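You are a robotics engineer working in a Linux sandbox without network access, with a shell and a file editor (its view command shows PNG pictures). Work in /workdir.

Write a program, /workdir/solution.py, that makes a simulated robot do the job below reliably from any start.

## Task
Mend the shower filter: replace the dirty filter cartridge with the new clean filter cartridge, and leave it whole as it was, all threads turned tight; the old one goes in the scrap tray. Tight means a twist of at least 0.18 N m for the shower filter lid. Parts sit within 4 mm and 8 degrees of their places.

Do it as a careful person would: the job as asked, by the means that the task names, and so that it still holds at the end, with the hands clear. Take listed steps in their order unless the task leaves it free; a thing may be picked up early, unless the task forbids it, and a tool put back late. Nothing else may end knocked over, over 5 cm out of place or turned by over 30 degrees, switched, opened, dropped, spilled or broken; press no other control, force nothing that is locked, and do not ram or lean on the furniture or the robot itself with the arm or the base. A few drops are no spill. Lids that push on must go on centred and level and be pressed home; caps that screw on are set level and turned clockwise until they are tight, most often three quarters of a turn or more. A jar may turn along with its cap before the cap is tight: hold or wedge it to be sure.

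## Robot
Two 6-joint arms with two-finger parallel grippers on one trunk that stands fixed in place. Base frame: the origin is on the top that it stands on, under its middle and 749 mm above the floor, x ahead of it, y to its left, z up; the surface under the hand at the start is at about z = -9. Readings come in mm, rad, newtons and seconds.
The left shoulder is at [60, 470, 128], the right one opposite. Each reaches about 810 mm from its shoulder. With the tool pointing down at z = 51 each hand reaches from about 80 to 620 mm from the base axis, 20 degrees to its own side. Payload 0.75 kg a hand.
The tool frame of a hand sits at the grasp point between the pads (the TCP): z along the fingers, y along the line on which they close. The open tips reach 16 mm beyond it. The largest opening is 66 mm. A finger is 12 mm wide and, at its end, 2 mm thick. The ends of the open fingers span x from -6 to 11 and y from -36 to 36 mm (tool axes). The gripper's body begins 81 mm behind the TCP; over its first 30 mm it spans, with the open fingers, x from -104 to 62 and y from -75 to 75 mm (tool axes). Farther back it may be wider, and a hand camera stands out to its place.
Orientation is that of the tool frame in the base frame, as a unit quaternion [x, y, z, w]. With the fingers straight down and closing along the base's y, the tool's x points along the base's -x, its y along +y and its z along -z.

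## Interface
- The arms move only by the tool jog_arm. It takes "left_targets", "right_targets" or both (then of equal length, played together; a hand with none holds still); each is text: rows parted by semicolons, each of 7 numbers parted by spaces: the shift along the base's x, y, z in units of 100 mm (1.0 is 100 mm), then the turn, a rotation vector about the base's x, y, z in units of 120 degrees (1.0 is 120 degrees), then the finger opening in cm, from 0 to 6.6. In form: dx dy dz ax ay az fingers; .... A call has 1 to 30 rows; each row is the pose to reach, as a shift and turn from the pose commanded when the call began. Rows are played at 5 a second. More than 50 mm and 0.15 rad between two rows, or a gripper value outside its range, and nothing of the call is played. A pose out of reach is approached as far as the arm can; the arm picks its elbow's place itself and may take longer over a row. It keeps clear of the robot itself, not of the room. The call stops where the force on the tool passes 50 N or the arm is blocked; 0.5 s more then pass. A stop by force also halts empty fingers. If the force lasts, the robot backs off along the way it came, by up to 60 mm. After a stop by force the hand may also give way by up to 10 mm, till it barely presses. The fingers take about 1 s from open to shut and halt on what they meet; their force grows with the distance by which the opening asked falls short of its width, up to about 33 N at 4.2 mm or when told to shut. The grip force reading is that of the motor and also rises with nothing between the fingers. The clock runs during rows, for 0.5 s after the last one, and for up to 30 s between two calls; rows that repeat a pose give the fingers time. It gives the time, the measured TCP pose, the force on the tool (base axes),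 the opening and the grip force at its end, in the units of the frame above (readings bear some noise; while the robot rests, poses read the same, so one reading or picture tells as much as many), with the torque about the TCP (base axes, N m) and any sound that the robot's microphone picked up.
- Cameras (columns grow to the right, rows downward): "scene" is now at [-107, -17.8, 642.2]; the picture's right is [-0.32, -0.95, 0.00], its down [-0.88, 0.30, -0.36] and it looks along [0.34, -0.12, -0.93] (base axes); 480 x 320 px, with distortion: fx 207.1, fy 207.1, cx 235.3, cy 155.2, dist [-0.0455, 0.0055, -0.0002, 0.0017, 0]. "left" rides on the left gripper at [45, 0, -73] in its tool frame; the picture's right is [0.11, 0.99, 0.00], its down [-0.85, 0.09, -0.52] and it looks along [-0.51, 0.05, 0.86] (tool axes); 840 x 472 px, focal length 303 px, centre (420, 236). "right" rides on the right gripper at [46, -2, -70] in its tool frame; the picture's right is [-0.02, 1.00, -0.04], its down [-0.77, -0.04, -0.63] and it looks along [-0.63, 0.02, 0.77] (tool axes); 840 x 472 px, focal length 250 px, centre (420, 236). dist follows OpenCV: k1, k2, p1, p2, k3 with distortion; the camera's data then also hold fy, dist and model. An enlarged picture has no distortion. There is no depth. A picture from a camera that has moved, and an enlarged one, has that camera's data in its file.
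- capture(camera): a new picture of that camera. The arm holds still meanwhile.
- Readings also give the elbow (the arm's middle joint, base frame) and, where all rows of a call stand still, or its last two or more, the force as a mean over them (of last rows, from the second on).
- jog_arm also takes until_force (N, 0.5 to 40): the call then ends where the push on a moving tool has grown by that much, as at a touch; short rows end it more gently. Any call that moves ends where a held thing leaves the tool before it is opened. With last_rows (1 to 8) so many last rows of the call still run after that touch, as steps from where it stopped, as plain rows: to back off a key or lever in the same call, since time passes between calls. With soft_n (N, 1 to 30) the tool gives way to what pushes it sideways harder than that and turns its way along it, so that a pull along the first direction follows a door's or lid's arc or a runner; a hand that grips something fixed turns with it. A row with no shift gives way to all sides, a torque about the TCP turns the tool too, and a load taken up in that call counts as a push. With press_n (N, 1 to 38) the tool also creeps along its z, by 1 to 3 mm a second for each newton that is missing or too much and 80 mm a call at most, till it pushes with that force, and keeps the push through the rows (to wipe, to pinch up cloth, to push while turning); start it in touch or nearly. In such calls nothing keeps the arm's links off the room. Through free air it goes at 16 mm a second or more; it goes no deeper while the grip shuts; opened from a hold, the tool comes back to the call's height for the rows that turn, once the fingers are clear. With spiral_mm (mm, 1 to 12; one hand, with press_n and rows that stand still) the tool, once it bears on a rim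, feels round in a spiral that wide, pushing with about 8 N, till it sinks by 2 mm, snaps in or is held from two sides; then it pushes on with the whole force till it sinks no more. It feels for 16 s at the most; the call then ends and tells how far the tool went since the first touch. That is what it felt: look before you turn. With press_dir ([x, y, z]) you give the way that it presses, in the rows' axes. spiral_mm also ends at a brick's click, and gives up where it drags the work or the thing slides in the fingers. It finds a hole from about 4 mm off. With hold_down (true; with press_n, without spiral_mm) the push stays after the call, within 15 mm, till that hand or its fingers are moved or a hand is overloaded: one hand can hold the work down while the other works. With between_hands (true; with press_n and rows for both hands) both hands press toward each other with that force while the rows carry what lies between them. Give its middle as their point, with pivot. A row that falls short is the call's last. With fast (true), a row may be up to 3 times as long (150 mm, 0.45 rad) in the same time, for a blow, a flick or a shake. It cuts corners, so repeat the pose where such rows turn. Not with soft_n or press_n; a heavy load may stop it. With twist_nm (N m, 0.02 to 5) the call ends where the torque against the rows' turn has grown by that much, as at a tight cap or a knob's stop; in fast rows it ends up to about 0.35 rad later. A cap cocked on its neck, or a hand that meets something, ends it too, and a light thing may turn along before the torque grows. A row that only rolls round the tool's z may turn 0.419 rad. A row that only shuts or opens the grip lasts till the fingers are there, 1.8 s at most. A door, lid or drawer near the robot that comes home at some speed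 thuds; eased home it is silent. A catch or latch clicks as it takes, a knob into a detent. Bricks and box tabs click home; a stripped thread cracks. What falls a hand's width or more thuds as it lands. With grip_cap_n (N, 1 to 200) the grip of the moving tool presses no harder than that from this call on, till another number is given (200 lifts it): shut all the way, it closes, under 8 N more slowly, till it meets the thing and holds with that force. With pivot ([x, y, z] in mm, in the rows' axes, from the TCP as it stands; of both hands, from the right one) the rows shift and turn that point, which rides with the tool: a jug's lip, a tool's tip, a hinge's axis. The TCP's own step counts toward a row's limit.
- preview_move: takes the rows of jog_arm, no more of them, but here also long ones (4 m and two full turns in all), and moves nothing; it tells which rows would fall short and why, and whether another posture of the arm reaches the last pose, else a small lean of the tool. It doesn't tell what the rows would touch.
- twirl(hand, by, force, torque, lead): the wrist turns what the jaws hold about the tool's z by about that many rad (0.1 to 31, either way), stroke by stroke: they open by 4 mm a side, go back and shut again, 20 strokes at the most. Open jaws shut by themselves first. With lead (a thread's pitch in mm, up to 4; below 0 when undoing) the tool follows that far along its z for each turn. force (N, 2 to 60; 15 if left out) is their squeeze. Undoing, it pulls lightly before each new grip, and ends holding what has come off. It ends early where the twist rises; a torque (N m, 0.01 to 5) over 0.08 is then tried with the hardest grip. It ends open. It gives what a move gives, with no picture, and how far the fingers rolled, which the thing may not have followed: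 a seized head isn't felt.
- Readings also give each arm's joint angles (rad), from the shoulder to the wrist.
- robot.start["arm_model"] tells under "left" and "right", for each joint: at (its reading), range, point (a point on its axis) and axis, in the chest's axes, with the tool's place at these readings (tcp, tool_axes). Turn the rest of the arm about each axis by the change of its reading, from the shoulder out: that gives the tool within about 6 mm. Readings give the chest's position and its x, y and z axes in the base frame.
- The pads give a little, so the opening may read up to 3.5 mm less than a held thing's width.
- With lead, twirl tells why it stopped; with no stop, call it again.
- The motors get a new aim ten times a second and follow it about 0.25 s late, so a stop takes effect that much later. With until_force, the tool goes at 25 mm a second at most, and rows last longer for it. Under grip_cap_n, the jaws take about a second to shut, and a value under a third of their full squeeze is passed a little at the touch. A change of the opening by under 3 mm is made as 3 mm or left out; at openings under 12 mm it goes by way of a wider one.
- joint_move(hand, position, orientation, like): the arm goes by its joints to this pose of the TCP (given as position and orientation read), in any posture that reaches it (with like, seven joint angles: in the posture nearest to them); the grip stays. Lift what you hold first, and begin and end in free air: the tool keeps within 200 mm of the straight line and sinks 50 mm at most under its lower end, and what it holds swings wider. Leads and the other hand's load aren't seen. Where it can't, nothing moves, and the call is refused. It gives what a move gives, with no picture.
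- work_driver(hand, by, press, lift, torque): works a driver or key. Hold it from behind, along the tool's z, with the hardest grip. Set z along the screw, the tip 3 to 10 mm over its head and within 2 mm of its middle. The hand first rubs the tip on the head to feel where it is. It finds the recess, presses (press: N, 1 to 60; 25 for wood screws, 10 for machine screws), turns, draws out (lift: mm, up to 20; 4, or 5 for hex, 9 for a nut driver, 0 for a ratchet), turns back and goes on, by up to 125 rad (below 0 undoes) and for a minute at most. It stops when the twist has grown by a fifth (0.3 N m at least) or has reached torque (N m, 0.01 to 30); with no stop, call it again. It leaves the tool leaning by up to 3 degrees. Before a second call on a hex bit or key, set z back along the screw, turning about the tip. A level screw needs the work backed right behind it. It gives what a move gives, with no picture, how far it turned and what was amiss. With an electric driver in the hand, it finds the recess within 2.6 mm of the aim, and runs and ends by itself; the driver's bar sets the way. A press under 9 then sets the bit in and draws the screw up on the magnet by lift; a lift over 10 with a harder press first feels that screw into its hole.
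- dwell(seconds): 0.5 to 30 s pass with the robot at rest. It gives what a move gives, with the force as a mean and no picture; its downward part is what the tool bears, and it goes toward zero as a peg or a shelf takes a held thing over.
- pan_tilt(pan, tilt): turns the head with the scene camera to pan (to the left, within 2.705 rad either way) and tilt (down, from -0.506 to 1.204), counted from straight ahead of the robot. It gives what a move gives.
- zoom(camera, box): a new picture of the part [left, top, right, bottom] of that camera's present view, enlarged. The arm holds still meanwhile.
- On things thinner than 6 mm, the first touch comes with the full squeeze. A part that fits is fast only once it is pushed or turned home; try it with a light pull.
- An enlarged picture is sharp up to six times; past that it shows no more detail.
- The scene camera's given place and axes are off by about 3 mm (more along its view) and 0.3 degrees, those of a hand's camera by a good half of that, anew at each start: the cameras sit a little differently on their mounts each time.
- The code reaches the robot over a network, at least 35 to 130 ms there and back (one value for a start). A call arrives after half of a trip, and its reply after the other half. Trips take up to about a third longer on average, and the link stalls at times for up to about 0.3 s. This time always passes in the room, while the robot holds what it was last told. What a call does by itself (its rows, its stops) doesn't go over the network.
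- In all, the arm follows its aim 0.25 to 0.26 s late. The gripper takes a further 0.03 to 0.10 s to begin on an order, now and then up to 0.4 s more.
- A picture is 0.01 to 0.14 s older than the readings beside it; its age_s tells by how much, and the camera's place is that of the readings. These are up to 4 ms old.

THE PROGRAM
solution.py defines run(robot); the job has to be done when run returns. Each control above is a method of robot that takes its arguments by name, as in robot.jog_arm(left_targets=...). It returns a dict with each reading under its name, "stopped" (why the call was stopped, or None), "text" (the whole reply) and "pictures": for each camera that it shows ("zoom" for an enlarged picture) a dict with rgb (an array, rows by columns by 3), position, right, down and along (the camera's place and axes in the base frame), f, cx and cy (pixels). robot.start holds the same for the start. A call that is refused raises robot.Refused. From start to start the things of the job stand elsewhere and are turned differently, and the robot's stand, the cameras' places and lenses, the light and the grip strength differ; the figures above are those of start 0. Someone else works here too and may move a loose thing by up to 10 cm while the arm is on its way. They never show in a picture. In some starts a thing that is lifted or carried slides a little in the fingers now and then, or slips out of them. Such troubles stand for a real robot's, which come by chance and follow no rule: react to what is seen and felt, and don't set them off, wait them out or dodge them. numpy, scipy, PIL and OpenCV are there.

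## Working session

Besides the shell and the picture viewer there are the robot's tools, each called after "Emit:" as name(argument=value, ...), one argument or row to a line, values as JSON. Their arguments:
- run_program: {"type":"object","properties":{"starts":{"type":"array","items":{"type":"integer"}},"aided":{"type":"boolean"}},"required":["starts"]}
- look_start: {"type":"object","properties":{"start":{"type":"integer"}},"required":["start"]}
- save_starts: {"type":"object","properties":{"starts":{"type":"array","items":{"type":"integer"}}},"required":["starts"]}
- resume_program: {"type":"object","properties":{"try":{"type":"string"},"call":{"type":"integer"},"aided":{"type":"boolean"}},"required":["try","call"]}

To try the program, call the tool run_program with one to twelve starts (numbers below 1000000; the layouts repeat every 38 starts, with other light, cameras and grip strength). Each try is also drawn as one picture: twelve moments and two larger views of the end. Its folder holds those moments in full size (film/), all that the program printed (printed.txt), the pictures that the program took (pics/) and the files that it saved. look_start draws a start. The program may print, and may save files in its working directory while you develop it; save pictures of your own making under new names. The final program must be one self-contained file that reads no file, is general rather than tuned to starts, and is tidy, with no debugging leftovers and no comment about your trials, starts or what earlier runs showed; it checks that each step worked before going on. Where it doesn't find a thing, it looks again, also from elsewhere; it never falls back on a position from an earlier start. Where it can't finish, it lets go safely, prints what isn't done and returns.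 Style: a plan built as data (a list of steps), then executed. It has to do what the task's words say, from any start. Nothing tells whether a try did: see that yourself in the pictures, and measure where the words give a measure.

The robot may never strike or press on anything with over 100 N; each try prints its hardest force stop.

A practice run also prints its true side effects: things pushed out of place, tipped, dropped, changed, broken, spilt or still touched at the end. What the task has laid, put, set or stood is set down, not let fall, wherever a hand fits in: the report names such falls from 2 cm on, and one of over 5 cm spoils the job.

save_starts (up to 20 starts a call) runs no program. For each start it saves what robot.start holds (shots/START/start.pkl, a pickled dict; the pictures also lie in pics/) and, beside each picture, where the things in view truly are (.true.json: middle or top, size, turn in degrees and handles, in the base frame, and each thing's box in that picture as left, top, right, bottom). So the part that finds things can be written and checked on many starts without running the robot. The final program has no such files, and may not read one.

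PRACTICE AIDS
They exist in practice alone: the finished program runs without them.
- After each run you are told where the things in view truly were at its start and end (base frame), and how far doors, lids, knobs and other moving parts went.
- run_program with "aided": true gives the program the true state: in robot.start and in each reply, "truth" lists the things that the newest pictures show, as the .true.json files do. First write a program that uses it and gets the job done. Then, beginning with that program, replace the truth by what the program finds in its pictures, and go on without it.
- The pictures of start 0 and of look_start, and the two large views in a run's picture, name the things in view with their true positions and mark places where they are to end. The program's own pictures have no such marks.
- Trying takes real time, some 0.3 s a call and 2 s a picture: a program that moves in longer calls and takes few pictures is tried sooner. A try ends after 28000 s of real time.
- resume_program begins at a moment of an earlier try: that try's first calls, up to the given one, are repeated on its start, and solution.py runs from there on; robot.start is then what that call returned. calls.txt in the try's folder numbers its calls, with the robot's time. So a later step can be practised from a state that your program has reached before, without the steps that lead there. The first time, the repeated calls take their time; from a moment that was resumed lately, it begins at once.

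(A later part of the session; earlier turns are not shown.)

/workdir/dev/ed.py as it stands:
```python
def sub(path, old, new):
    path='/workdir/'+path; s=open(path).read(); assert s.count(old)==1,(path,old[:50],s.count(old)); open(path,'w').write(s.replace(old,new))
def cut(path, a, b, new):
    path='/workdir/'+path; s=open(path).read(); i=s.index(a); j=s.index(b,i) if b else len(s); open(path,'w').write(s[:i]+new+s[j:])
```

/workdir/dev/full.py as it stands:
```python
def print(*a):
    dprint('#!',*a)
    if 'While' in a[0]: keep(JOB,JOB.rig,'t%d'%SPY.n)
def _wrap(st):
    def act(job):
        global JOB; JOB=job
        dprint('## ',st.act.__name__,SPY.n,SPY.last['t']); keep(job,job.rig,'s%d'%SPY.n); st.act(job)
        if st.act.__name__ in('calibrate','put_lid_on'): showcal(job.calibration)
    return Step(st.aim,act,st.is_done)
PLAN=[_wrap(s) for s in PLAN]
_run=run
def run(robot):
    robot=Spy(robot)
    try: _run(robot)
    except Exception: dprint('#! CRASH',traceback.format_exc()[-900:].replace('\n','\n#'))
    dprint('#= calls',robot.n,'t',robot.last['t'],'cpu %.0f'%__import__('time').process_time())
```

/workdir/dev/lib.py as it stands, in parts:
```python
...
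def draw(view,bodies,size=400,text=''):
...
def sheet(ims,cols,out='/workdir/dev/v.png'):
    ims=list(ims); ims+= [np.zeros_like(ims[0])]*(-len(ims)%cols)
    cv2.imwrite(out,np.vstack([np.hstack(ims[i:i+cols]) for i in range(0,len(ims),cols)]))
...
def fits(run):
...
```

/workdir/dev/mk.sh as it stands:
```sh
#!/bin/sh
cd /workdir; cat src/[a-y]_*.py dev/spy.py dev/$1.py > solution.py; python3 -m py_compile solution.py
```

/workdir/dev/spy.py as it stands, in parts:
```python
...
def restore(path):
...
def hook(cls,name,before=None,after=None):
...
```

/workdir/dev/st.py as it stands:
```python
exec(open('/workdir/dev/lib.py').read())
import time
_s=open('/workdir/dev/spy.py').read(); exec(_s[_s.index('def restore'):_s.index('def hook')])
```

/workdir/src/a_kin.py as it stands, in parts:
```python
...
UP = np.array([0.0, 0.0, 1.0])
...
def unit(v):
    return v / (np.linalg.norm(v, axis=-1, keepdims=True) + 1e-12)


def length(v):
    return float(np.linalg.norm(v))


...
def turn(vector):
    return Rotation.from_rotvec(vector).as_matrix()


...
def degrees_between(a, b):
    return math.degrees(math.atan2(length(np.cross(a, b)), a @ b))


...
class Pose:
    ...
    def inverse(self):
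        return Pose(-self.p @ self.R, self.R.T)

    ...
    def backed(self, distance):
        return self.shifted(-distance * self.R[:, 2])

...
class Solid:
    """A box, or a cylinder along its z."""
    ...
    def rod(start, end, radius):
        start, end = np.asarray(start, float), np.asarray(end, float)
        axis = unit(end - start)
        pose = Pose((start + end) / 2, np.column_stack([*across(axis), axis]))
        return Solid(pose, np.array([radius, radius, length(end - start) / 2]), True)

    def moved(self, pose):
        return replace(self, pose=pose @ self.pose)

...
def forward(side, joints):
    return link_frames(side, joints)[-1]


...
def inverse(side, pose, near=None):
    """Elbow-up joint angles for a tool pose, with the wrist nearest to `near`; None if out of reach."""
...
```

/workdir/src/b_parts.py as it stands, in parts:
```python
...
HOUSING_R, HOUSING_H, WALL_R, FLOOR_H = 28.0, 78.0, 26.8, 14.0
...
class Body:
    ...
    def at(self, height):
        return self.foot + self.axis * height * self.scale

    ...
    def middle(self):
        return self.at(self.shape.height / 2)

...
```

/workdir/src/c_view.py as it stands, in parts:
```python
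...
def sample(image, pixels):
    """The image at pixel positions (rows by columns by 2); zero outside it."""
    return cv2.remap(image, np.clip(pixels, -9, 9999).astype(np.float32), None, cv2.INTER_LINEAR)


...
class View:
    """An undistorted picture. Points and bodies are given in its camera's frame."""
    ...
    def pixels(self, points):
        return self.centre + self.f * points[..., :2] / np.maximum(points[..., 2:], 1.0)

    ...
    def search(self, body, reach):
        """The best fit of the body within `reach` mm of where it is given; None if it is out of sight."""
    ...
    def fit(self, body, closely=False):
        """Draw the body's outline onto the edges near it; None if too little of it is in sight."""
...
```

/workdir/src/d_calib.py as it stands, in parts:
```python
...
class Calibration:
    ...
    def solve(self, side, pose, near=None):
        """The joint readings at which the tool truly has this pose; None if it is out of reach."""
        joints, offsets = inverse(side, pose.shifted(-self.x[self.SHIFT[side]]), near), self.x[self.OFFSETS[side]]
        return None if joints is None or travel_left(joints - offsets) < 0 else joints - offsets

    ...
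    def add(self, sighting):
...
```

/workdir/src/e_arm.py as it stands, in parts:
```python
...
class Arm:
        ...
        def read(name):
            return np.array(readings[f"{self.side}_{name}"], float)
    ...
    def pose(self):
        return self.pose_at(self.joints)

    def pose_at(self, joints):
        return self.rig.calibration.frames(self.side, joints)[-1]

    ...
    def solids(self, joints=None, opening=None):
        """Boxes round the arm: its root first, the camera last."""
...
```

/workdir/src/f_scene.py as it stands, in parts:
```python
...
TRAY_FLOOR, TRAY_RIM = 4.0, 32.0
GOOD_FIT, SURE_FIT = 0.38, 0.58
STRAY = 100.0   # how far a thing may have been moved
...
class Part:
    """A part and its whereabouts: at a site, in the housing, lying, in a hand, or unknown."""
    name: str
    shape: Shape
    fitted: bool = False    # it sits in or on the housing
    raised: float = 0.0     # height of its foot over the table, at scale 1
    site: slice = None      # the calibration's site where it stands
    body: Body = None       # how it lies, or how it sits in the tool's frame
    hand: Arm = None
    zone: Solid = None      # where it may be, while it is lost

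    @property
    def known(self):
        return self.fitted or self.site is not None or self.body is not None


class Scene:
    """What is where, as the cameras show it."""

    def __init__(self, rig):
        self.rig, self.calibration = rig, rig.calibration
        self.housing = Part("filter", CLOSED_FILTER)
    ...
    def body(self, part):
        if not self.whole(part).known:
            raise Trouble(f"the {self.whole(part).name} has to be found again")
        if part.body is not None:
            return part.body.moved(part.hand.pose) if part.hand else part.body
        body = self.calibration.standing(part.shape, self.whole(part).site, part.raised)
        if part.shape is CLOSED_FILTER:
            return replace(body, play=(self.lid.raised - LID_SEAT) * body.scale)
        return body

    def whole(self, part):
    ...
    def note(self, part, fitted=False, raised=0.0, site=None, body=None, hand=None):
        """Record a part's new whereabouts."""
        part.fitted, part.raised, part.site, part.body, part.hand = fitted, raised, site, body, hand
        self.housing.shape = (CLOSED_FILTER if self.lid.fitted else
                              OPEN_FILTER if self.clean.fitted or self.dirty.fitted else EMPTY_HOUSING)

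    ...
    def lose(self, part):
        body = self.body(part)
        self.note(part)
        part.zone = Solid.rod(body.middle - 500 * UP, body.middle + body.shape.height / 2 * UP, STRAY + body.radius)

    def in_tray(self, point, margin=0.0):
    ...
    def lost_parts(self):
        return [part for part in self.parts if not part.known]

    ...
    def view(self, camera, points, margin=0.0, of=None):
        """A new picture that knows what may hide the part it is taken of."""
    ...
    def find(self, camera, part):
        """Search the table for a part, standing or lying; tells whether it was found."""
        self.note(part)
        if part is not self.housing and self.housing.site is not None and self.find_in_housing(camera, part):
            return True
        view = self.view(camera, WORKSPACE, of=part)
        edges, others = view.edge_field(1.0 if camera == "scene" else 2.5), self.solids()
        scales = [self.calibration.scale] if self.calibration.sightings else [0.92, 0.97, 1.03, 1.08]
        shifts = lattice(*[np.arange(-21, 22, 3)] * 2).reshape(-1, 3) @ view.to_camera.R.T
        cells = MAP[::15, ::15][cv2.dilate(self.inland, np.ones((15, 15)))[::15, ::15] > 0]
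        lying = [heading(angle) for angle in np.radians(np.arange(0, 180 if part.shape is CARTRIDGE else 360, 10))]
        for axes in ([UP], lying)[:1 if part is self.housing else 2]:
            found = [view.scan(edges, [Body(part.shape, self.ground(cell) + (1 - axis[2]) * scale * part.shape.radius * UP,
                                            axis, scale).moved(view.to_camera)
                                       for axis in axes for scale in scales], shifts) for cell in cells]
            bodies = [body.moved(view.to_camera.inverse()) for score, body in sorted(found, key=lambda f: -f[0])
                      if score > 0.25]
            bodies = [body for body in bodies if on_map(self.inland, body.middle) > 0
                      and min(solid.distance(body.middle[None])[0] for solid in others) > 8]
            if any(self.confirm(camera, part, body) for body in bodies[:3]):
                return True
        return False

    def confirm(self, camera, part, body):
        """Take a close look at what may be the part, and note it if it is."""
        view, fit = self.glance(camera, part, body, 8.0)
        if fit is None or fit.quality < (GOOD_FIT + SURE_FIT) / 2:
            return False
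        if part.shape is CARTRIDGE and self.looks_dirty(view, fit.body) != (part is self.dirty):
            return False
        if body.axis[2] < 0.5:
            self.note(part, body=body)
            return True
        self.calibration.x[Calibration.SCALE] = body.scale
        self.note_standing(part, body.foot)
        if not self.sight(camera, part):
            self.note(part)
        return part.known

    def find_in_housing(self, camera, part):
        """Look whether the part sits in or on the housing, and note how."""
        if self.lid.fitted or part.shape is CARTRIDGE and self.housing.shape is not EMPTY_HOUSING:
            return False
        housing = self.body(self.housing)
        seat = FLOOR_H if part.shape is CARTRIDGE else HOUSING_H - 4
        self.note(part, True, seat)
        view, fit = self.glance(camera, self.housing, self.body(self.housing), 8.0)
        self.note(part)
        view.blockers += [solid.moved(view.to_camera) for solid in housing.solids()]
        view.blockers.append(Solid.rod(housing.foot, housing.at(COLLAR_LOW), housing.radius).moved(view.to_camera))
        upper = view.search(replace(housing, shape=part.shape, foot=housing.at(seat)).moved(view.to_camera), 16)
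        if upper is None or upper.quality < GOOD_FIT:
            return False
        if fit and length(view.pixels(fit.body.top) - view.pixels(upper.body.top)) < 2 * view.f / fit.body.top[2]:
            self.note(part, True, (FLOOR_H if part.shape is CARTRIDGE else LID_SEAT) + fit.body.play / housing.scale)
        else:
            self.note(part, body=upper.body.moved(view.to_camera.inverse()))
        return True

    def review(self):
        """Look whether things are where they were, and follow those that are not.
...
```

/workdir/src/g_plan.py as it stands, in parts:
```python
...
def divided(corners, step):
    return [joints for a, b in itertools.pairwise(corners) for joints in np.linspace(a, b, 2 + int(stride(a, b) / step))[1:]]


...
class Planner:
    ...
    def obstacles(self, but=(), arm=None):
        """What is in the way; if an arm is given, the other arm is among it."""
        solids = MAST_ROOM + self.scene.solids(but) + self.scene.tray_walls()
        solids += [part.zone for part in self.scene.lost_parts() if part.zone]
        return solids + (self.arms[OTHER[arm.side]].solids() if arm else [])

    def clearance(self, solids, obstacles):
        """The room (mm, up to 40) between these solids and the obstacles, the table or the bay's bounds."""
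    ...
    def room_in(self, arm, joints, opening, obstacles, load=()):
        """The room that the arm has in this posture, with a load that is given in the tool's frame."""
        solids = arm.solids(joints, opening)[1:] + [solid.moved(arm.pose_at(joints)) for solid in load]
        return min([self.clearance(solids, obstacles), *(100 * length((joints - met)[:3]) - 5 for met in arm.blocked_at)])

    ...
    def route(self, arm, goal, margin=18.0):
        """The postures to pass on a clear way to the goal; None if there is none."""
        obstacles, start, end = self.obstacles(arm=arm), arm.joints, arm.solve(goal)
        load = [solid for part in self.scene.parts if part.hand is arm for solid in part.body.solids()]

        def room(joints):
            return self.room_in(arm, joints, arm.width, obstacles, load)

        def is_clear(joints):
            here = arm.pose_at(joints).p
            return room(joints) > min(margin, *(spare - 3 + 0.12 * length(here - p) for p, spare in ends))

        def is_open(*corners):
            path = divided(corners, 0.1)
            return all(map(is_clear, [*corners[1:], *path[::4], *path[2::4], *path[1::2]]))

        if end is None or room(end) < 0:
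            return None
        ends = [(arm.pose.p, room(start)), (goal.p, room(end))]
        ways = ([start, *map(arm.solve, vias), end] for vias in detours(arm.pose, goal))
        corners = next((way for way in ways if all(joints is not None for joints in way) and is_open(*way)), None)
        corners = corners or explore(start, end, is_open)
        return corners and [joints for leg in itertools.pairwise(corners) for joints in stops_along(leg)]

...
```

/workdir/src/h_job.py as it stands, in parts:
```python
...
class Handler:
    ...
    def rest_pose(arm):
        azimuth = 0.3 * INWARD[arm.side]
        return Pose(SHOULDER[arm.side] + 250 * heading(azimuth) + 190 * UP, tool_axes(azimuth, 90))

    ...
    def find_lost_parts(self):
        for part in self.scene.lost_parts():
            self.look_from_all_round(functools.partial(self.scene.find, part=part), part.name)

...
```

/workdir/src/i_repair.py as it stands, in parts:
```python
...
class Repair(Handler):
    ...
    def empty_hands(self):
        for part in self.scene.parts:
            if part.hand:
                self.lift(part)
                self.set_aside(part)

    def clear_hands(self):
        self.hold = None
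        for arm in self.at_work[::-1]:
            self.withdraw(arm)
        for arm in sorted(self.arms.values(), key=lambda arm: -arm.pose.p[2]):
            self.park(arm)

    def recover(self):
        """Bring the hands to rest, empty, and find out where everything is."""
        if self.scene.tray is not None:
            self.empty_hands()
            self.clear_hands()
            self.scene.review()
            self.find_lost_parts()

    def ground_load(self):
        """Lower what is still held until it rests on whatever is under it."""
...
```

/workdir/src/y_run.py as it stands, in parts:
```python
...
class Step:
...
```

```bash
cd /workdir && cat > dev/seg.sh <<'EOF'
#!/bin/sh
# seg.sh run from to
awk -v a=$2 -v b=$3 '/^  [0-9]+ /{n=$1} n>=a && n<=b' /workdir/runs/$1/out.txt | grep -v 'zoom camera=[a-z]*$' | cut -c1-${4:-190}
EOF
chmod +x dev/seg.sh; dev/seg.sh 043_start34 266 325
```

```text
  266 join hand=left position=[ 35.9 152.7 238.3]
  267 join hand=left position=[ 58.2 192.8 191.4]
 sight left filter True q0.66 pl0.8~0.4 su[1.9] err [ 6.4 -3.1 -2.5]
# pick lid left tilt 0
  269 join hand=left position=[104.9 119.3 282.4] | clean 66,190,60 y82 t0
  270 join hand=left position=[190.8 152.1 241.6]
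  271 join hand=left position=[259.7 206.  199.3]
  272 join hand=left position=[200.5 233.8 124.8]
  273 zoom camera=scene | lid 202,245,34 y-44 t0
 review ok
  274 zoom camera=left | lid 209,326,33 y-44 t0
 sight left lid False q0.10 pl0.0~1.5 su[] err [ -3.  -87.   -2.4]
#! While trying to set the lid level on its thread: the lid is not where it was.
  275 jog_ R n2 d(-0.1 -0.7 5.0) r0 > (88.4 190.1 48.1) q1.08 F(-2 -6 0) T0.02 w50.8
  276 jog_ R n3 d(0.0 0.0 0.0) r0 > (88.0 189.9 48.3) q1.08 F(-2 -6 2) T-0.10 w65.8 | clean 65,190,60 y82 t0
  277 jog_ R n7 d(31.2 -35.7 10.4) r0 > (118.4 156.2 50.7) q1.01 F(4 12 -6) T-0.18 w65.8
  278 join hand=left position=[225.5 228.5 147.6]
  279 join hand=left position=[281.8 280.5 253.2]
  280 join hand=left position=[292.1 360.2 350.6]
  281 join hand=left position=[291.9 395.6 326. ]
  282 join hand=right position=[208.2 207.8 119.3]
  283 join hand=right position=[101.6 146.3  82.8] | housi 45,192,38 y106 t0 | clean 45,192,60 y66 t0
  284 join hand=right position=[275.6   5.  183.2]
  285 join hand=right position=[ 344.1 -203.9  265.1]
  286 join hand=right position=[ 284.3 -402.1  331.8]
  287 join hand=right position=[ 288.2 -397.8  318.9]
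 sight scene filter True q0.74 pl1.1~0.4 su[1.4] err [ 1.1 -1.2 -3.7]
 review ok
# find scene lid True err [-160.5 -131.7   12.2]
##  take_lid_off 290 356.5
# pick lid left tilt 15
  291 join hand=left position=[294.5 392.6 330.9]
  292 join hand=left position=[255.2 289.1 262.9]
  293 join hand=left position=[166.6 216.6 201.5]
  294 join hand=left position=[ 54.7 195.5 144.1]
  295 join hand=left position=[ 55.5 195.4 136.1]
 review ok
 sight left lid True none su[] err [-166.5 -133.8   23.3]
  298 jog_ L n4 d(10.3 -4.6 -4.7) r14 > (63.3 194.9 127.2) q-2.74 F(-3 6 -1) T0.09 w39.8
 sight left lid True q0.48 pl0.0~1.5 su[] err [-164.9 -135.4   16.6]
  300 jog_ L n7 d(-19.2 2.5 -35.4) r4 > (47.5 193.9 95.7) q-2.69 F(1 -0 3) T-0.13 w39.8 | housi 7,308,26 y173 t90 | clean 5,285,23 y-177 t93 | leafl -187,200,124 y62 t0
  301 jog_ L n3 d(0.0 0.0 0.0) r0 > (47.6 194.1 95.5) q-2.69 F(0 -2 2) T-0.06 w0.0 | housi 6,310,25 y171 t90 | clean 3,287,22 y-176 t93
#! While trying to unscrew the lid and stand it aside: the fingers did not shut on the lid.
  302 jog_ L n2 d(1.6 -2.5 4.2) r1 > (47.6 194.1 95.3) q-2.69 F(0 2 -0) T0.02 w0.0
  303 jog_ L n3 d(0.0 0.0 0.0) r0 > (47.6 194.1 95.3) q-2.69 F(-1 3 -1) T0.00 w40.0
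  304 jog_ L n7 d(22.8 -3.5 44.3) r1 > (68.8 190.5 135.3) q-2.67 F(-1 0 -5) T-0.03 w40.0
  305 join hand=left position=[226.7 249.3 234.7]
  306 join hand=left position=[292.7 396.9 330.8]
 review ok
##  take_lid_off 307 383.4
# pick lid left tilt 15
  308 join hand=left position=[294.3 394.9 337.6]
  309 join hand=left position=[224.6 248.4 239.7]
  310 join hand=left position=[ 66.4 194.6 145.9]
  311 join hand=left position=[ 68.3 195.7 143.9]
  312 join hand=left position=[ 70.7 193.1 140.7]
 review ok
 sight left lid False q0.17 pl0.0~1.5 su[] err [-164.9 -135.4   16.6]
#! While trying to unscrew the lid and stand it aside: the lid is not where it was.
  315 join hand=left position=[ 67.3 192.8 143.7]
  316 join hand=left position=[ 68.1 192.1 150.2]
  317 join hand=left position=[227.6 251.3 247.3]
  318 join hand=left position=[292.3 396.9 339.1]
  319 join hand=left position=[291.6 393.6 326.2]
 sight scene filter False q0.07 pl-0.2~1.2 su[] err [  40.1 -119.2    9.3]
# find scene filter False
# review MOVED
```

View /workdir/runs/043_start34/film.png

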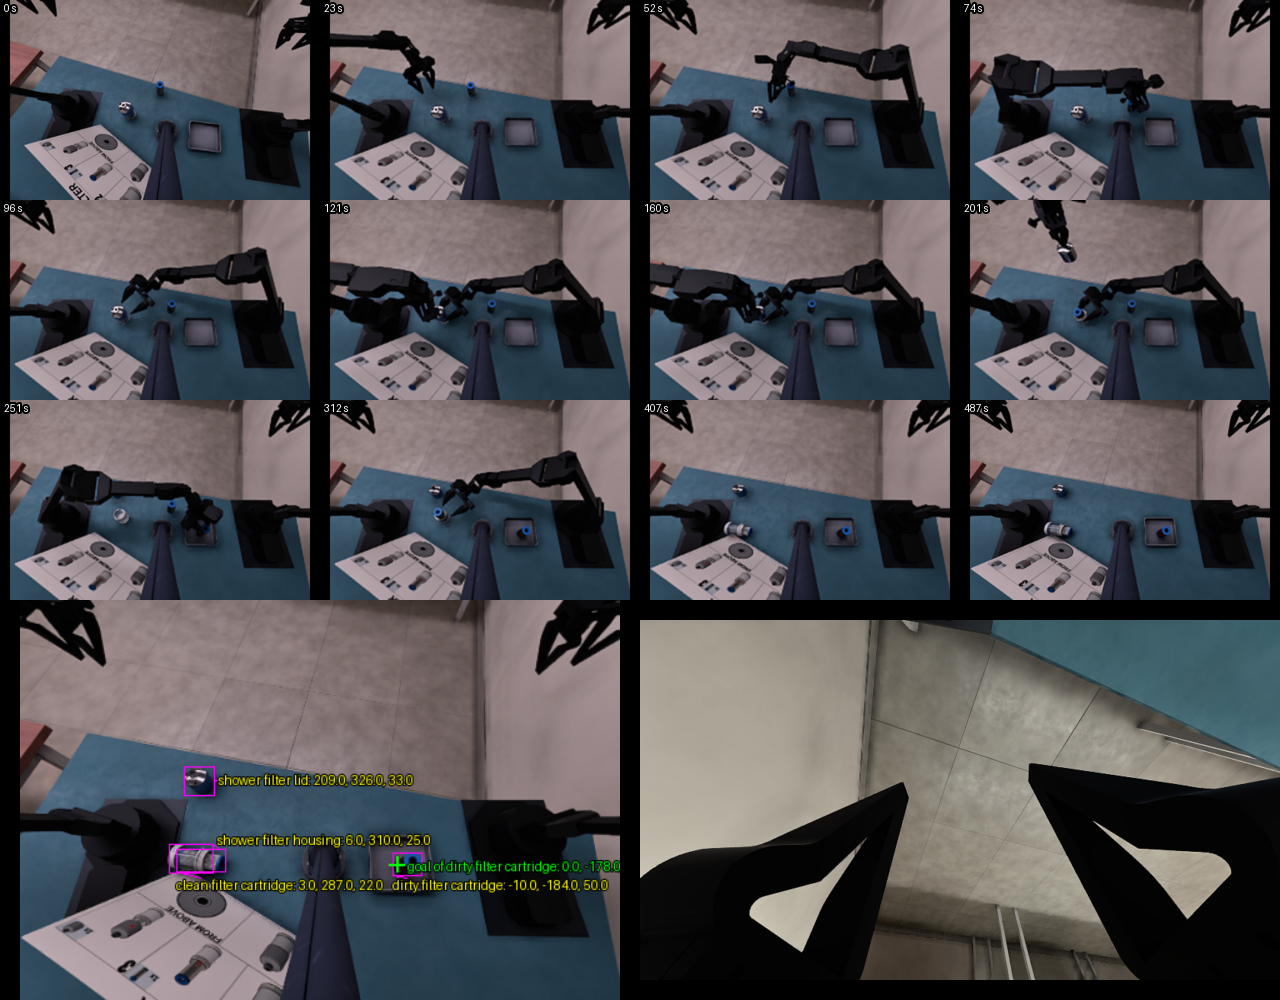

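```bash
cd /workdir && grep -n "^28[1-5]\b\|^ *28[1-5]" runs/043_start34/calls.txt | cut -c1-330; cat > /tmp/t34.py <<'EOF'
exec(open('/workdir/dev/st.py').read())
J=restore('runs/043_start34/t274.pkl'); S=J.scene; P=J.planner
arm=J.arms['right']; L=J.arms['left']
arm.joints=arm.solve(arm.pose.backed(45)); arm.width=66
L.joints=L.solve(J.rest_pose(L))
ob=P.obstacles(arm=arm)
print(arm.joints,P.room_in(arm,arm.joints,66,ob),[ (i,round(P.clearance(arm.solids()[1:],[o]))) for i,o in enumerate(ob) if P.clearance(arm.solids()[1:],[o])<20])
r=P.route(arm,J.rest_pose(arm))
q=arm.joints
for j in r:
    print(j,forward('right',j).p,[round(P.room_in(arm,x,66,ob)) for x in np.linspace(q,j,10)],[round(P.room_in(arm,x,66,S.body(S.housing).solids())) for x in np.linspace(q,j,10)]); q=j
print(S.lid.zone.pose.p,S.lid.zone.half,len(ob))
EOF
python3 /tmp/t34.py
```

```text
281:281 347.7 s joint_move
282:282 349.8 s joint_move
283:283 351.7 s joint_move
284:284 353.1 s joint_move
285:285 354.4 s joint_move
[ 1.21  0.84  1.35 -1.48 -0.99  1.02] -24.56063221618433 [(11, 12), (12, 16), (14, 14), (20, -25)]
[ 1.32  0.72  1.37 -0.5  -0.24  0.49] [209.59 205.62 104.08] [-25, -12, -5, -12, -13, -8, -3, 0, 2, 4] [12, 1, -5, 2, 11, 18, 23, 27, 32, 34]
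[ 1.43  0.6   1.4   0.47  0.51 -0.05] [103.97 143.82  68.39] [4, 4, 3, 9, 1, -8, -15, -21, -24, -16] [34, 35, 33, 29, 23, 19, 12, 4, -3, -3]
[ 1.05  0.29  1.45  0.31  0.99 -0.02] [273.3    6.28 169.58] [-16, -8, -1, 11, 29, 40, 40, 40, 40, 40] [-3, 9, 32, 40, 40, 40, 40, 40, 40, 40]
[ 0.67 -0.01  1.51  0.16  1.47  0.01] [ 345.91 -201.24  255.38] [40, 40, 40, 40, 40, 40, 40, 40, 40, 40] [40, 40, 40, 40, 40, 40, 40, 40, 40, 40]
[ 0.3  -0.31  1.56  0.    1.94  0.04] [ 288.86 -399.04  326.21] [40, 40, 40, 40, 35, 32, 29, 28, 27, 28] [40, 40, 40, 40, 35, 32, 29, 28, 27, 28]
[ 0.3  -0.32  1.6   0.    1.92  0.04] [ 288.84 -399.04  317.79] [28, 27, 27, 27, 27, 27, 27, 27, 27, 27] [28, 27, 27, 27, 27, 27, 27, 27, 27, 27]
[ 206.03  239.   -201.91] [128.47 128.47 267.5 ] 38
```

```bash
cd /workdir && cat dev/lib.py dev/showfit.py; ls runs | grep start26; grep -n "find scene lid" -B4 runs/*start26/out.txt | cut -c1-150
```

```text
import glob,pickle,json,sys
for _f in sorted(glob.glob('/workdir/src/[a-y]_*.py')): exec(compile(open(_f).read(),_f,'exec'))
np.set_printoptions(precision=2,suppress=True,linewidth=200)
def load(run): return pickle.load(open(f'/workdir/runs/{run}/log.pkl','rb'))
def truths(st,log=()):
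    T={}
    for r in [st]+[l[2] for l in log]:
        for t in r.get('truth',[]):
            if 'centre' in t: T.setdefault(t['name'].replace('shower filter ','').split()[0],t)
    return T
def draw(view,bodies,size=400,text=''):
    pts=[view.pixels(b.outline(np.zeros(3))[0]) for b in bodies]
    P=np.clip(np.vstack(pts),0,view.size); c=(P.min(0)+P.max(0))/2; h=max(20,(P.max(0)-P.min(0)).max()*.6); k=size/2/h
    M=np.array([[k,0,size/2-k*c[0]],[0,k,size/2-k*c[1]]])
    im=cv2.warpAffine((255*(view.rgb[...,::-1]/255)**.7).astype(np.uint8),M,(size,size),flags=cv2.INTER_CUBIC)
    for p,col in zip(pts[::-1],((0,255,0),(0,0,255),(0,255,255))):
        for u,v in p@M[:,:2].T+M[:,2]:
            if 0<=u<size-1 and 0<=v<size-1: im[int(round(v)),int(round(u))]=col
    cv2.putText(im,text,(2,14),0,.45,(0,255,255),1)
    return im
def sheet(ims,cols,out='/workdir/dev/v.png'):
    ims=list(ims); ims+= [np.zeros_like(ims[0])]*(-len(ims)%cols)
    cv2.imwrite(out,np.vstack([np.hstack(ims[i:i+cols]) for i in range(0,len(ims),cols)]))
def getq(l,h):
    if h=='scene': return None
    q=np.array(l[h+'_joint angles'])[[0,1,3,4,5,6]]
    return q*[-1,1,1,-1,1,-1] if h=='left' else q
def showcal(c):
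    sd=np.sqrt(np.diag(c.spread))
    print('table %.2f+-%.2f scale %.4f+-%.4f'%(c.table,sd[0],c.scale,sd[1]),'sites',c.x[38:],'scene',c.x[2:5],np.degrees(c.x[5:8]))
    for h in SIDES: print(h,np.degrees(c.x[c.OFFSETS[h]]),'+-',np.degrees(sd[c.OFFSETS[h]]),c.x[c.SHIFT[h]],'cam',c.x[c.MOUNT[h]][:3])

def fits(run):
    f=open(f'/workdir/runs/{run}/fits.pkl','rb')
    while True:
        try: d=pickle.load(f)
        except EOFError: return
        R=d['rp'][1]; v=View(dict(rgb=cv2.imdecode(d['jpg'],1),f=d['f'],cx=d['c'][0],cy=d['c'][1],position=d['rp'][0],right=R[:,0],down=R[:,1],along=R[:,2]),d['cam'],d['joints'])
        v.to_camera=Pose(*d['tc']); v.blockers=[Solid(Pose(p,R),h,r) for p,R,h,r in d['bl']]
        mk=lambda b:b and Body(globals()[b[0]],*b[1:])
        d.update(v=v,name=d['b'][0],b=mk(d['b']),r=mk(d['r'])); yield d
exec(open('/workdir/dev/lib.py').read())
# usage: showfit.py cols size run:n,n,.. ...
ims=[]
for a in sys.argv[3:]:
    run,ns=a.split(':'); ns=[int(n) for n in ns.split(',')]
    for d in fits(run):
        v,b,r=d["v"],d["b"],d["r"]
        if d['n'] in ns: ims.append(draw(v,[b]+([r] if r else []),int(sys.argv[2]),f"{run} {d['n']} {d['cam']}"))
sheet(ims,int(sys.argv[1]))
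040_start26
370-  286 zoom camera=scene
371-  287 zoom camera=scene
372-  288 zoom camera=scene
373-  289 zoom camera=scene
374:# find scene lid False
--
394-  306 zoom camera=scene
395-  307 zoom camera=scene
396-  308 zoom camera=scene
397- sight scene lid True q0.73 pl0.0~1.5 su[1.4] err [-4.2  0.2  0.4]
398:# find scene lid True err [-4.2  0.2  0.4]
--
464-  358 join hand=left position=[292.7 406.6 319.2]
465-  359 zoom camera=scene
466- review ok
467-  360 zoom camera=scene
468:# find scene lid True err [-2.7 -1.7 -0.3]
```

```bash
cd /workdir && cat > /tmp/q.py <<'EOF'
exec(open('/workdir/dev/lib.py').read())
ims=[]
for run,ns in (('040_start26',(360,)),('043_start34',(290,))):
    for d in fits(run):
        if d['n'] in ns:
            f=d['v'].search(d['b'],d['reach']); print(run,d['n'],d['name'],d['reach'],f and round(f.quality,2))
            if d['reach'] in (8,16): ims.append(draw(d['v'],[d['r']],300,f"{run} {d['name']} {f.quality:.2f}"))
sheet(ims,4)
EOF
rm -f dev/v.png; python3 /tmp/q.py; dev/seg.sh 040_start26 262 308 150 | grep -v join
```

```text
040_start26 360 CLOSED_FILTER 8.0 0.77
040_start26 360 LID 16 0.84
043_start34 290 CLOSED_FILTER 8.0 0.39
043_start34 290 CLOSED_FILTER 4 0.42
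043_start34 290 CLOSED_FILTER 22.0 0.35
043_start34 290 LID 16 0.42
 review ok
 sight left filter True q0.69 pl-0.4~0.2 su[0.6] err [-2.3 -2.7 -0.3]
  269 jog_ L n7 d(-5.6 -7.5 -29.2) r1 > (197.6 -122.7 44.3) q0.08 F(-2 7 4) T0.02 w65.6
 sight left filter True q0.67 pl-0.3~0.2 su[1.8] err [-2.8 -1.5 -0.8]
  271 jog_ L n8 d(9.2 -36.3 -9.5) r0 > (206.2 -158.7 34.7) q0.07 F(-2 9 4) T0.00 w65.6
  272 jog_ L n3 d(0.0 0.0 0.0) r0 > (205.4 -159.7 34.9) q0.07 F(-1 10 3) T-0.02 w50.8 | housi 217,-163,33 y-170 t0 | clean 216,-163,55 y-17 t0
  273 jog_ L n2 d(2.1 -0.0 -1.9) r1 > (205.7 -160.6 35.1) q0.07 F(-1 9 6) T-0.01 w50.8 | housi 217,-164,33 y-170 t0 | clean 217,-163,55 y-17 t0
  274 capt camera=left
 sight left filter True q0.60 pl-0.7~0.3 su[1.8] err [-3.3 -1.9 -0.7]
  275 jog_ R n3 d(0.0 0.0 0.0) r0 > (299.1 -397.3 320.1) q0.04 F(1 1 -4) T0.10 w40.2
 sight right filter True q0.77 pl1.0~0.4 su[1.7] err [-3.1 -1.5 -0.5]
# pick lid right tilt 0
 sight scene lid False q0.02 pl0.0~1.5 su[] err [-66.3  27.5  -1.2]
# find scene lid False
# review MOVED
#! While trying to set the lid level on its thread: something has been moved.
  290 jog_ L n2 d(0.1 0.5 4.7) r0 > (205.7 -160.8 34.9) q0.07 F(-1 2 0) T0.02 w50.8
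  291 jog_ L n3 d(0.0 0.0 0.0) r0 > (205.9 -160.5 34.5) q0.07 F(0 1 -0) T0.00 w65.9
  292 jog_ L n7 d(-11.7 44.4 10.5) r0 > (195.2 -117.5 39.4) q0.07 F(3 -10 -6) T-0.02 w65.9
 review ok
 sight scene lid True q0.73 pl0.0~1.5 su[1.4] err [-4.2  0.2  0.4]
# find scene lid True err [-4.2  0.2  0.4]
##  put_lid_on 308 397.4
# hold left range 5.4
```

View /workdir/dev/v.png

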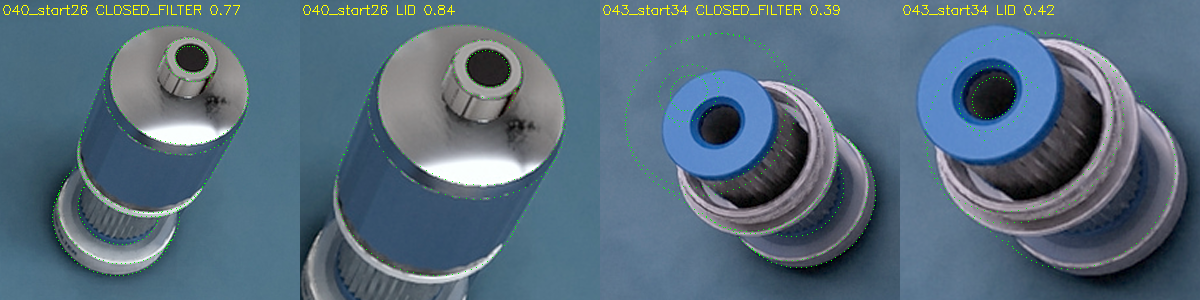

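```bash
cd /workdir && cat > /tmp/e3.py <<'EOF'
import sys; sys.path.insert(0,'dev')
from ed import *
cut('src/g_plan.py','''        def room(joints):
            return self.room_in(arm, joints, arm.width, obstacles, load)''','''        ways = ([start''','''        def room(joints, group):
            return self.room_in(arm, joints, arm.width, group, load)

        def is_clear(joints):
            """Near its ends, the way needs little more room than there is at them."""
            here = arm.pose_at(joints).p
            return all(room(joints, group) > min(margin, *(spare - 3 + 0.12 * length(here - p) for p, spare in ends))
                       for group, ends in groups)

        def is_open(*corners):
            path = divided(corners, 0.1)
            return all(map(is_clear, [*corners[1:], *path[::4], *path[2::4], *path[1::2]]))

        if end is None or room(end, obstacles) < 0:
            return None
        touched = [solid for solid in obstacles if room(start, [solid]) < min(3, room(start, []))]
        groups = [(group, [(arm.pose.p, room(start, group)), (goal.p, room(end, group))])
                  for group in ([solid for solid in obstacles if solid not in touched], *([solid] for solid in touched))]
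''')
sub('src/f_scene.py','''    zone: Solid = None      # where it may be, while it is lost

''','''    last_seen: Body = None  # where it was before it was lost

''')
sub('src/f_scene.py','''        return self.fitted or self.site is not None or self.body is not None
''','''        return self.fitted or self.site is not None or self.body is not None

    @property
    def zone(self):
        """Where it may be while it is lost."""
        body = self.last_seen
        return Solid.rod(body.middle - 500 * UP, body.middle + body.shape.height / 2 * UP, STRAY + body.radius)
''')
sub('src/f_scene.py','''        body = self.body(part)
        self.note(part)
        part.zone = Solid.rod(body.middle - 500 * UP, body.middle + body.shape.height / 2 * UP, STRAY + body.radius)
''','''        part.last_seen = self.body(part)
        self.note(part)
''')
sub('src/g_plan.py','''lost_parts() if part.zone]''','''lost_parts() if part.last_seen]''')
sub('src/f_scene.py','''        if part is not self.housing and self.housing.site is not None and self.find_in_housing(camera, part):
''','''        was_aloft = part.last_seen and part.last_seen.foot[2] > self.calibration.table + FLOOR_H / 2
        if was_aloft and self.housing.site is not None and self.find_in_housing(camera, part):
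''')
sub('src/f_scene.py','''upper.quality < GOOD_FIT:''','''upper.quality < SURE_FIT:''')
sub('src/f_scene.py','''        if part.body is not None:
            part.body = fit.body.moved(view.to_camera.inverse())
            return True
''','''        if part.body is not None:
            found = fit.body.moved(view.to_camera.inverse())
            if fit.quality < FAIR_FIT or degrees_between(found.axis, body.axis) > 20:
                return False
            part.body = found
            return True
''')
sub('src/f_scene.py','''fit.quality < (GOOD_FIT + SURE_FIT) / 2:''','''fit.quality < FAIR_FIT:''')
sub('src/f_scene.py','''GOOD_FIT, SURE_FIT = 0.38, 0.58''','''GOOD_FIT, FAIR_FIT, SURE_FIT = 0.38, 0.48, 0.58''')
sub('src/i_repair.py','''            self.empty_hands()
            self.clear_hands()
            self.scene.review()
''','''            self.empty_hands()
            for part in self.scene.lost_parts():
                self.scene.find("scene", part)
            self.clear_hands()
            self.scene.review()
''')
EOF
python3 /tmp/e3.py && sed -i 's/GOOD_FIT/LEAST_FIT/g' src/*.py && cat > dev/probe.py <<'EOF'
FQ=[]; _s2=View.search
def _se2(s,b,reach):
    r=_s2(s,b,reach); FQ.append((int(reach),r and round(r.quality,2))); return r
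View.search=_se2
def _fih(r,S,c,p): o=f'#P in_housing {p.name} {r} {FQ[-1:]}'; FQ.clear(); return o
hook(Scene,'find_in_housing',after=_fih)
def _cf(r,S,c,p,b): o=f'#P confirm {c} {p.name} {r} at{b.middle[:2].round()} {"up" if b.axis[2]>.5 else "lying"} {max(q or 0 for _,q in FQ[:3]) if FQ else None} {COL}'; FQ.clear(); COL.clear(); return o
hook(Scene,'confirm',before=lambda *a:FQ.clear() or ' c',after=_cf)
COL=[]; _ld=Scene.looks_dirty
def _l(S,view,body):
    facing = unit(np.cross(body.axis, np.cross(body.axis, body.middle))) * body.radius
    points = np.array([[body.at(height) + turn(swing * body.axis) @ facing for height in range(68, 86, 2)] for swing in (-0.6, -0.3, 0, 0.3, 0.6)])
    COL.extend(sample(view.rgb, view.pixels(points)).mean((0, 1)).astype(int).tolist()); return _ld(S,view,body)
Scene.looks_dirty=_l
EOF
cat > dev/lose_.py <<'EOF'
DONE=set()
def _probe(st):
    def act(job):
        n=st.act.__name__; S=job.scene
        if n in('scrap_dirty_cartridge','fit_clean_cartridge','put_lid_on') and n not in DONE:
            DONE.add(n); job.clear_hands()
            for p in (S.lid,S.dirty,S.clean):
                S.lose(p); p.last_seen=p.last_seen.moved(Pose(50*UP,np.eye(3))); job.find_lost_parts()
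        st.act(job)
    act.__name__=st.act.__name__
    return Step(st.aim,act,st.is_done)
PLAN=[_probe(s) for s in PLAN]
EOF
cat dev/probe.py dev/lose_.py dev/full.py > dev/lose.py; cat dev/probe.py dev/full.py > dev/fullp.py; dev/mk.sh lose; python3 /tmp/t34.py 2>&1 | tail -3 | cut -c1-200
```

```text
    return Solid.rod(body.middle - 500 * UP, body.middle + body.shape.height / 2 * UP, STRAY + body.radius)
                     ^^^^^^^^^^^
AttributeError: 'NoneType' object has no attribute 'middle'
```

Emit:
run_program(
  starts=[34,1,3,5],
  aided=true,
)

```text
start 34: the program ran to its end; ended at 461 s after 382 calls; force stops 0; side effects: none; picture: runs/044_start34/film.png
truly, at the start (base frame, mm): shower filter housing middle [64.0, 187.0, 38.0], turned 126.0 degrees; clean filter cartridge middle [203.0, 55.0, 46.0], turned 79.0 degrees; shower filter lid middle [64.0, 187.0, 101.0], turned -73.0 degrees; scrap tray top [0.0, -178.0, 2.0], turned 90.0 degrees
truly, at the end (base frame, mm): shower filter housing middle [69.0, 190.0, 38.0], turned 127.0 degrees; clean filter cartridge middle [69.0, 190.0, 60.0], turned 63.0 degrees; shower filter lid middle [69.0, 190.0, 100.0], turned -38.0 degrees; dirty filter cartridge middle [0.0, -165.0, 50.0], turned 1.0 degrees

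start 1: the program ran to its end; ended at 464 s after 389 calls; force stops 0; side effects: none; picture: runs/044_start1/film.png
truly, at the start (base frame, mm): shower filter housing middle [200.0, 39.0, 41.0], turned 75.0 degrees; clean filter cartridge middle [222.0, 189.0, 50.0], turned 126.0 degrees; shower filter lid middle [200.0, 39.0, 108.0], turned -173.0 degrees; dirty filter cartridge middle [200.0, 39.0, 65.0], turned 75.0 degrees; scrap tray top [88.0, -157.0, 3.0], turned 80.0 degrees; scrap tray middle [88.0, -157.0, 13.0], turned 80.0 degrees
truly, at the end (base frame, mm): shower filter housing middle [198.0, 38.0, 41.0], turned 77.0 degrees; clean filter cartridge middle [199.0, 38.0, 65.0], turned 115.0 degrees; shower filter lid middle [198.0, 38.0, 108.0], turned -83.0 degrees; dirty filter cartridge middle [90.0, -157.0, 54.0], turned 86.0 degrees; scrap tray top [88.0, -154.0, 3.0], turned 80.0 degrees; scrap tray middle [88.0, -154.0, 13.0], turned 80.0 degrees

start 3: the program ran to its end; ended at 405 s after 346 calls; force stops 0; side effects: none; picture: runs/044_start3/film.png
truly, at the start (base frame, mm): shower filter housing middle [257.0, -142.0, 35.0], turned -94.0 degrees; clean filter cartridge middle [167.0, -198.0, 44.0], turned -93.0 degrees; shower filter lid middle [257.0, -142.0, 96.0], turned -94.0 degrees; dirty filter cartridge middle [257.0, -142.0, 57.0], turned -94.0 degrees; scrap tray top [101.0, 179.0, 1.0], turned -88.0 degrees; leaflet middle [524.0, -117.0, 130.0], turned -82.0 degrees
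truly, at the end (base frame, mm): shower filter housing middle [257.0, -147.0, 35.0], turned -93.0 degrees; clean filter cartridge middle [257.0, -147.0, 57.0], turned -102.0 degrees; shower filter lid middle [257.0, -147.0, 96.0], turned -93.0 degrees; dirty filter cartridge middle [104.0, 191.0, 48.0], turned -47.0 degrees; scrap tray top [101.0, 179.0, 1.0], turned -88.0 degrees; leaflet middle [524.0, -117.0, 130.0], turned -82.0 degrees; scrap tray middle [101.0, 179.0, 12.0], turned -88.0 degrees

start 5: the program ran to its end; ended at 766 s after 652 calls; force stops 0; side effects: none; picture: runs/044_start5/film.png
truly, at the start (base frame, mm): shower filter housing middle [90.0, 54.0, 29.0], turned -107.0 degrees; clean filter cartridge middle [184.0, -16.0, 37.0], turned -68.0 degrees; shower filter lid middle [90.0, 54.0, 87.0], turned -107.0 degrees; scrap tray top [105.0, 168.0, -3.0], turned 1.0 degrees; leaflet middle [405.0, 94.0, 133.0], turned -89.0 degrees
truly, at the end (base frame, mm): shower filter housing middle [90.0, 55.0, 29.0], turned -80.0 degrees; clean filter cartridge middle [90.0, 56.0, 50.0], turned -69.0 degrees; shower filter lid middle [90.0, 55.0, 87.0], turned -32.0 degrees; dirty filter cartridge middle [107.0, 171.0, 41.0], turned -92.0 degrees; scrap tray top [105.0, 168.0, -3.0], turned 1.0 degrees; leaflet middle [405.0, 94.0, 133.0], turned -89.0 degrees; scrap tray middle [105.0, 168.0, 9.0], turned 1.0 degrees
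```

```bash
cd /workdir && python3 dev/rep.py 044 | uniq -f1 | cut -c1-200; for d in runs/044*; do grep -h '^#P' $d/out.txt | sed 's/ cartridge//; s/#P //; s/confirm scene/c/; s/in_housing/H/; s/at\[[^]]*\]//' | tr '\n' '|' | cut -c1-1200; echo; done
```

```text
044_start1 r5.4 STUCK pl-1.2 dirR0 cleL0 lidL0 T0.38 pl-2.2 DONE 389 t 462.7 cpu 68
044_start3 l5.4 pl-0.8 dirR30 cleR0 lidR0 T0.55 pl-1.0 DONE 346 t 404.1 cpu 68
044_start5 filL0 l5.4 STUCK STUCK pl0.0 dirL0 cleR0 r5.4 lidL0 
   !438 the lid does not go over the housing's neck. 
   !465 no arm can move the lid. lidL15 lidL0 T0.39 pl-0.1 filL0 DONE 652 t 765.2 cpu 103
044_start34 r5.4 STUCK pl-0.5 dirL30 cleL0 lidL0 T0.37 pl-1.1 DONE 382 t 460.1 cpu 68
c filter True  up 0.72 []|c clean True  up 0.72 [40, 40, 38]|H lid False [(16, 0.24)]|c lid True  up 0.61 []|H dirty True [(16, 0.66)]|H clean False []|c clean True  up 0.74 [41, 40, 38]|H lid False [(16, 0.16)]|c lid True  up 0.61 []|H dirty False [(16, 0.32)]|c dirty True  up 0.79 [22, 7, 2]|H clean False [(16, 0.35)]|c clean True  up 0.77 [43, 42, 39]|H lid False [(16, 0.26)]|c lid True  up 0.62 []|H dirty False []|c dirty True  up 0.79 [23, 8, 3]|H clean True [(16, 0.73)]|

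c filter True  up 0.79 []|c clean True  up 0.83 [71, 69, 65]|H lid False [(16, 0.23)]|c lid True  up 0.67 []|H dirty True [(16, 0.84)]|H clean False []|c clean True  up 0.83 [73, 72, 67]|H lid False [(16, 0.16)]|c lid True  up 0.69 []|H dirty False [(16, 0.41)]|c dirty True  up 0.79 [55, 29, 5]|H clean False [(16, 0.41)]|c clean True  up 0.83 [71, 69, 65]|H lid False [(16, 0.17)]|c lid True  up 0.7 []|H dirty False []|c dirty True  up 0.79 [53, 27, 5]|H clean True [(16, 0.85)]|

c filter True  up 0.74 []|c clean True  up 0.73 [33, 32, 38]|H lid False [(16, 0.34)]|c lid True  up 0.68 []|H dirty True [(16, 0.78)]|H clean False []|c clean True  up 0.75 [32, 31, 37]|H lid False [(16, 0.28)]|c lid True  up 0.67 []|H dirty False [(16, 0.53)]|c dirty True  up 0.77 [21, 5, 3]|H clean False [(16, 0.53)]|c clean True  up 0.75 [34, 32, 39]|H lid False [(16, 0.35)]|c lid True  up 0.68 []|H dirty False []|c dirty True  up 0.77 [20, 4, 2]|H clean True [(16, 0.75)]|

c filter True  up 0.69 []|c clean True  up 0.83 [120, 117, 114]|H lid False [(16, 0.35)]|c lid True  up 0.74 []|H dirty True [(16, 0.78)]|H clean False []|c clean True  up 0.81 [122, 119, 115]|H lid False [(16, 0.25)]|c lid True  up 0.74 []|H dirty False [(16, 0.36)]|c dirty True  up 0.76 [72, 33, 11]|H clean False [(16, 0.41)]|c clean True  up 0.81 [123, 120, 115]|H lid False [(16, 0.38)]|c lid True  up 0.74 []|H dirty False []|c dirty True  up 0.78 [75, 36, 12]|H clean True [(16, 0.8)]|
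```

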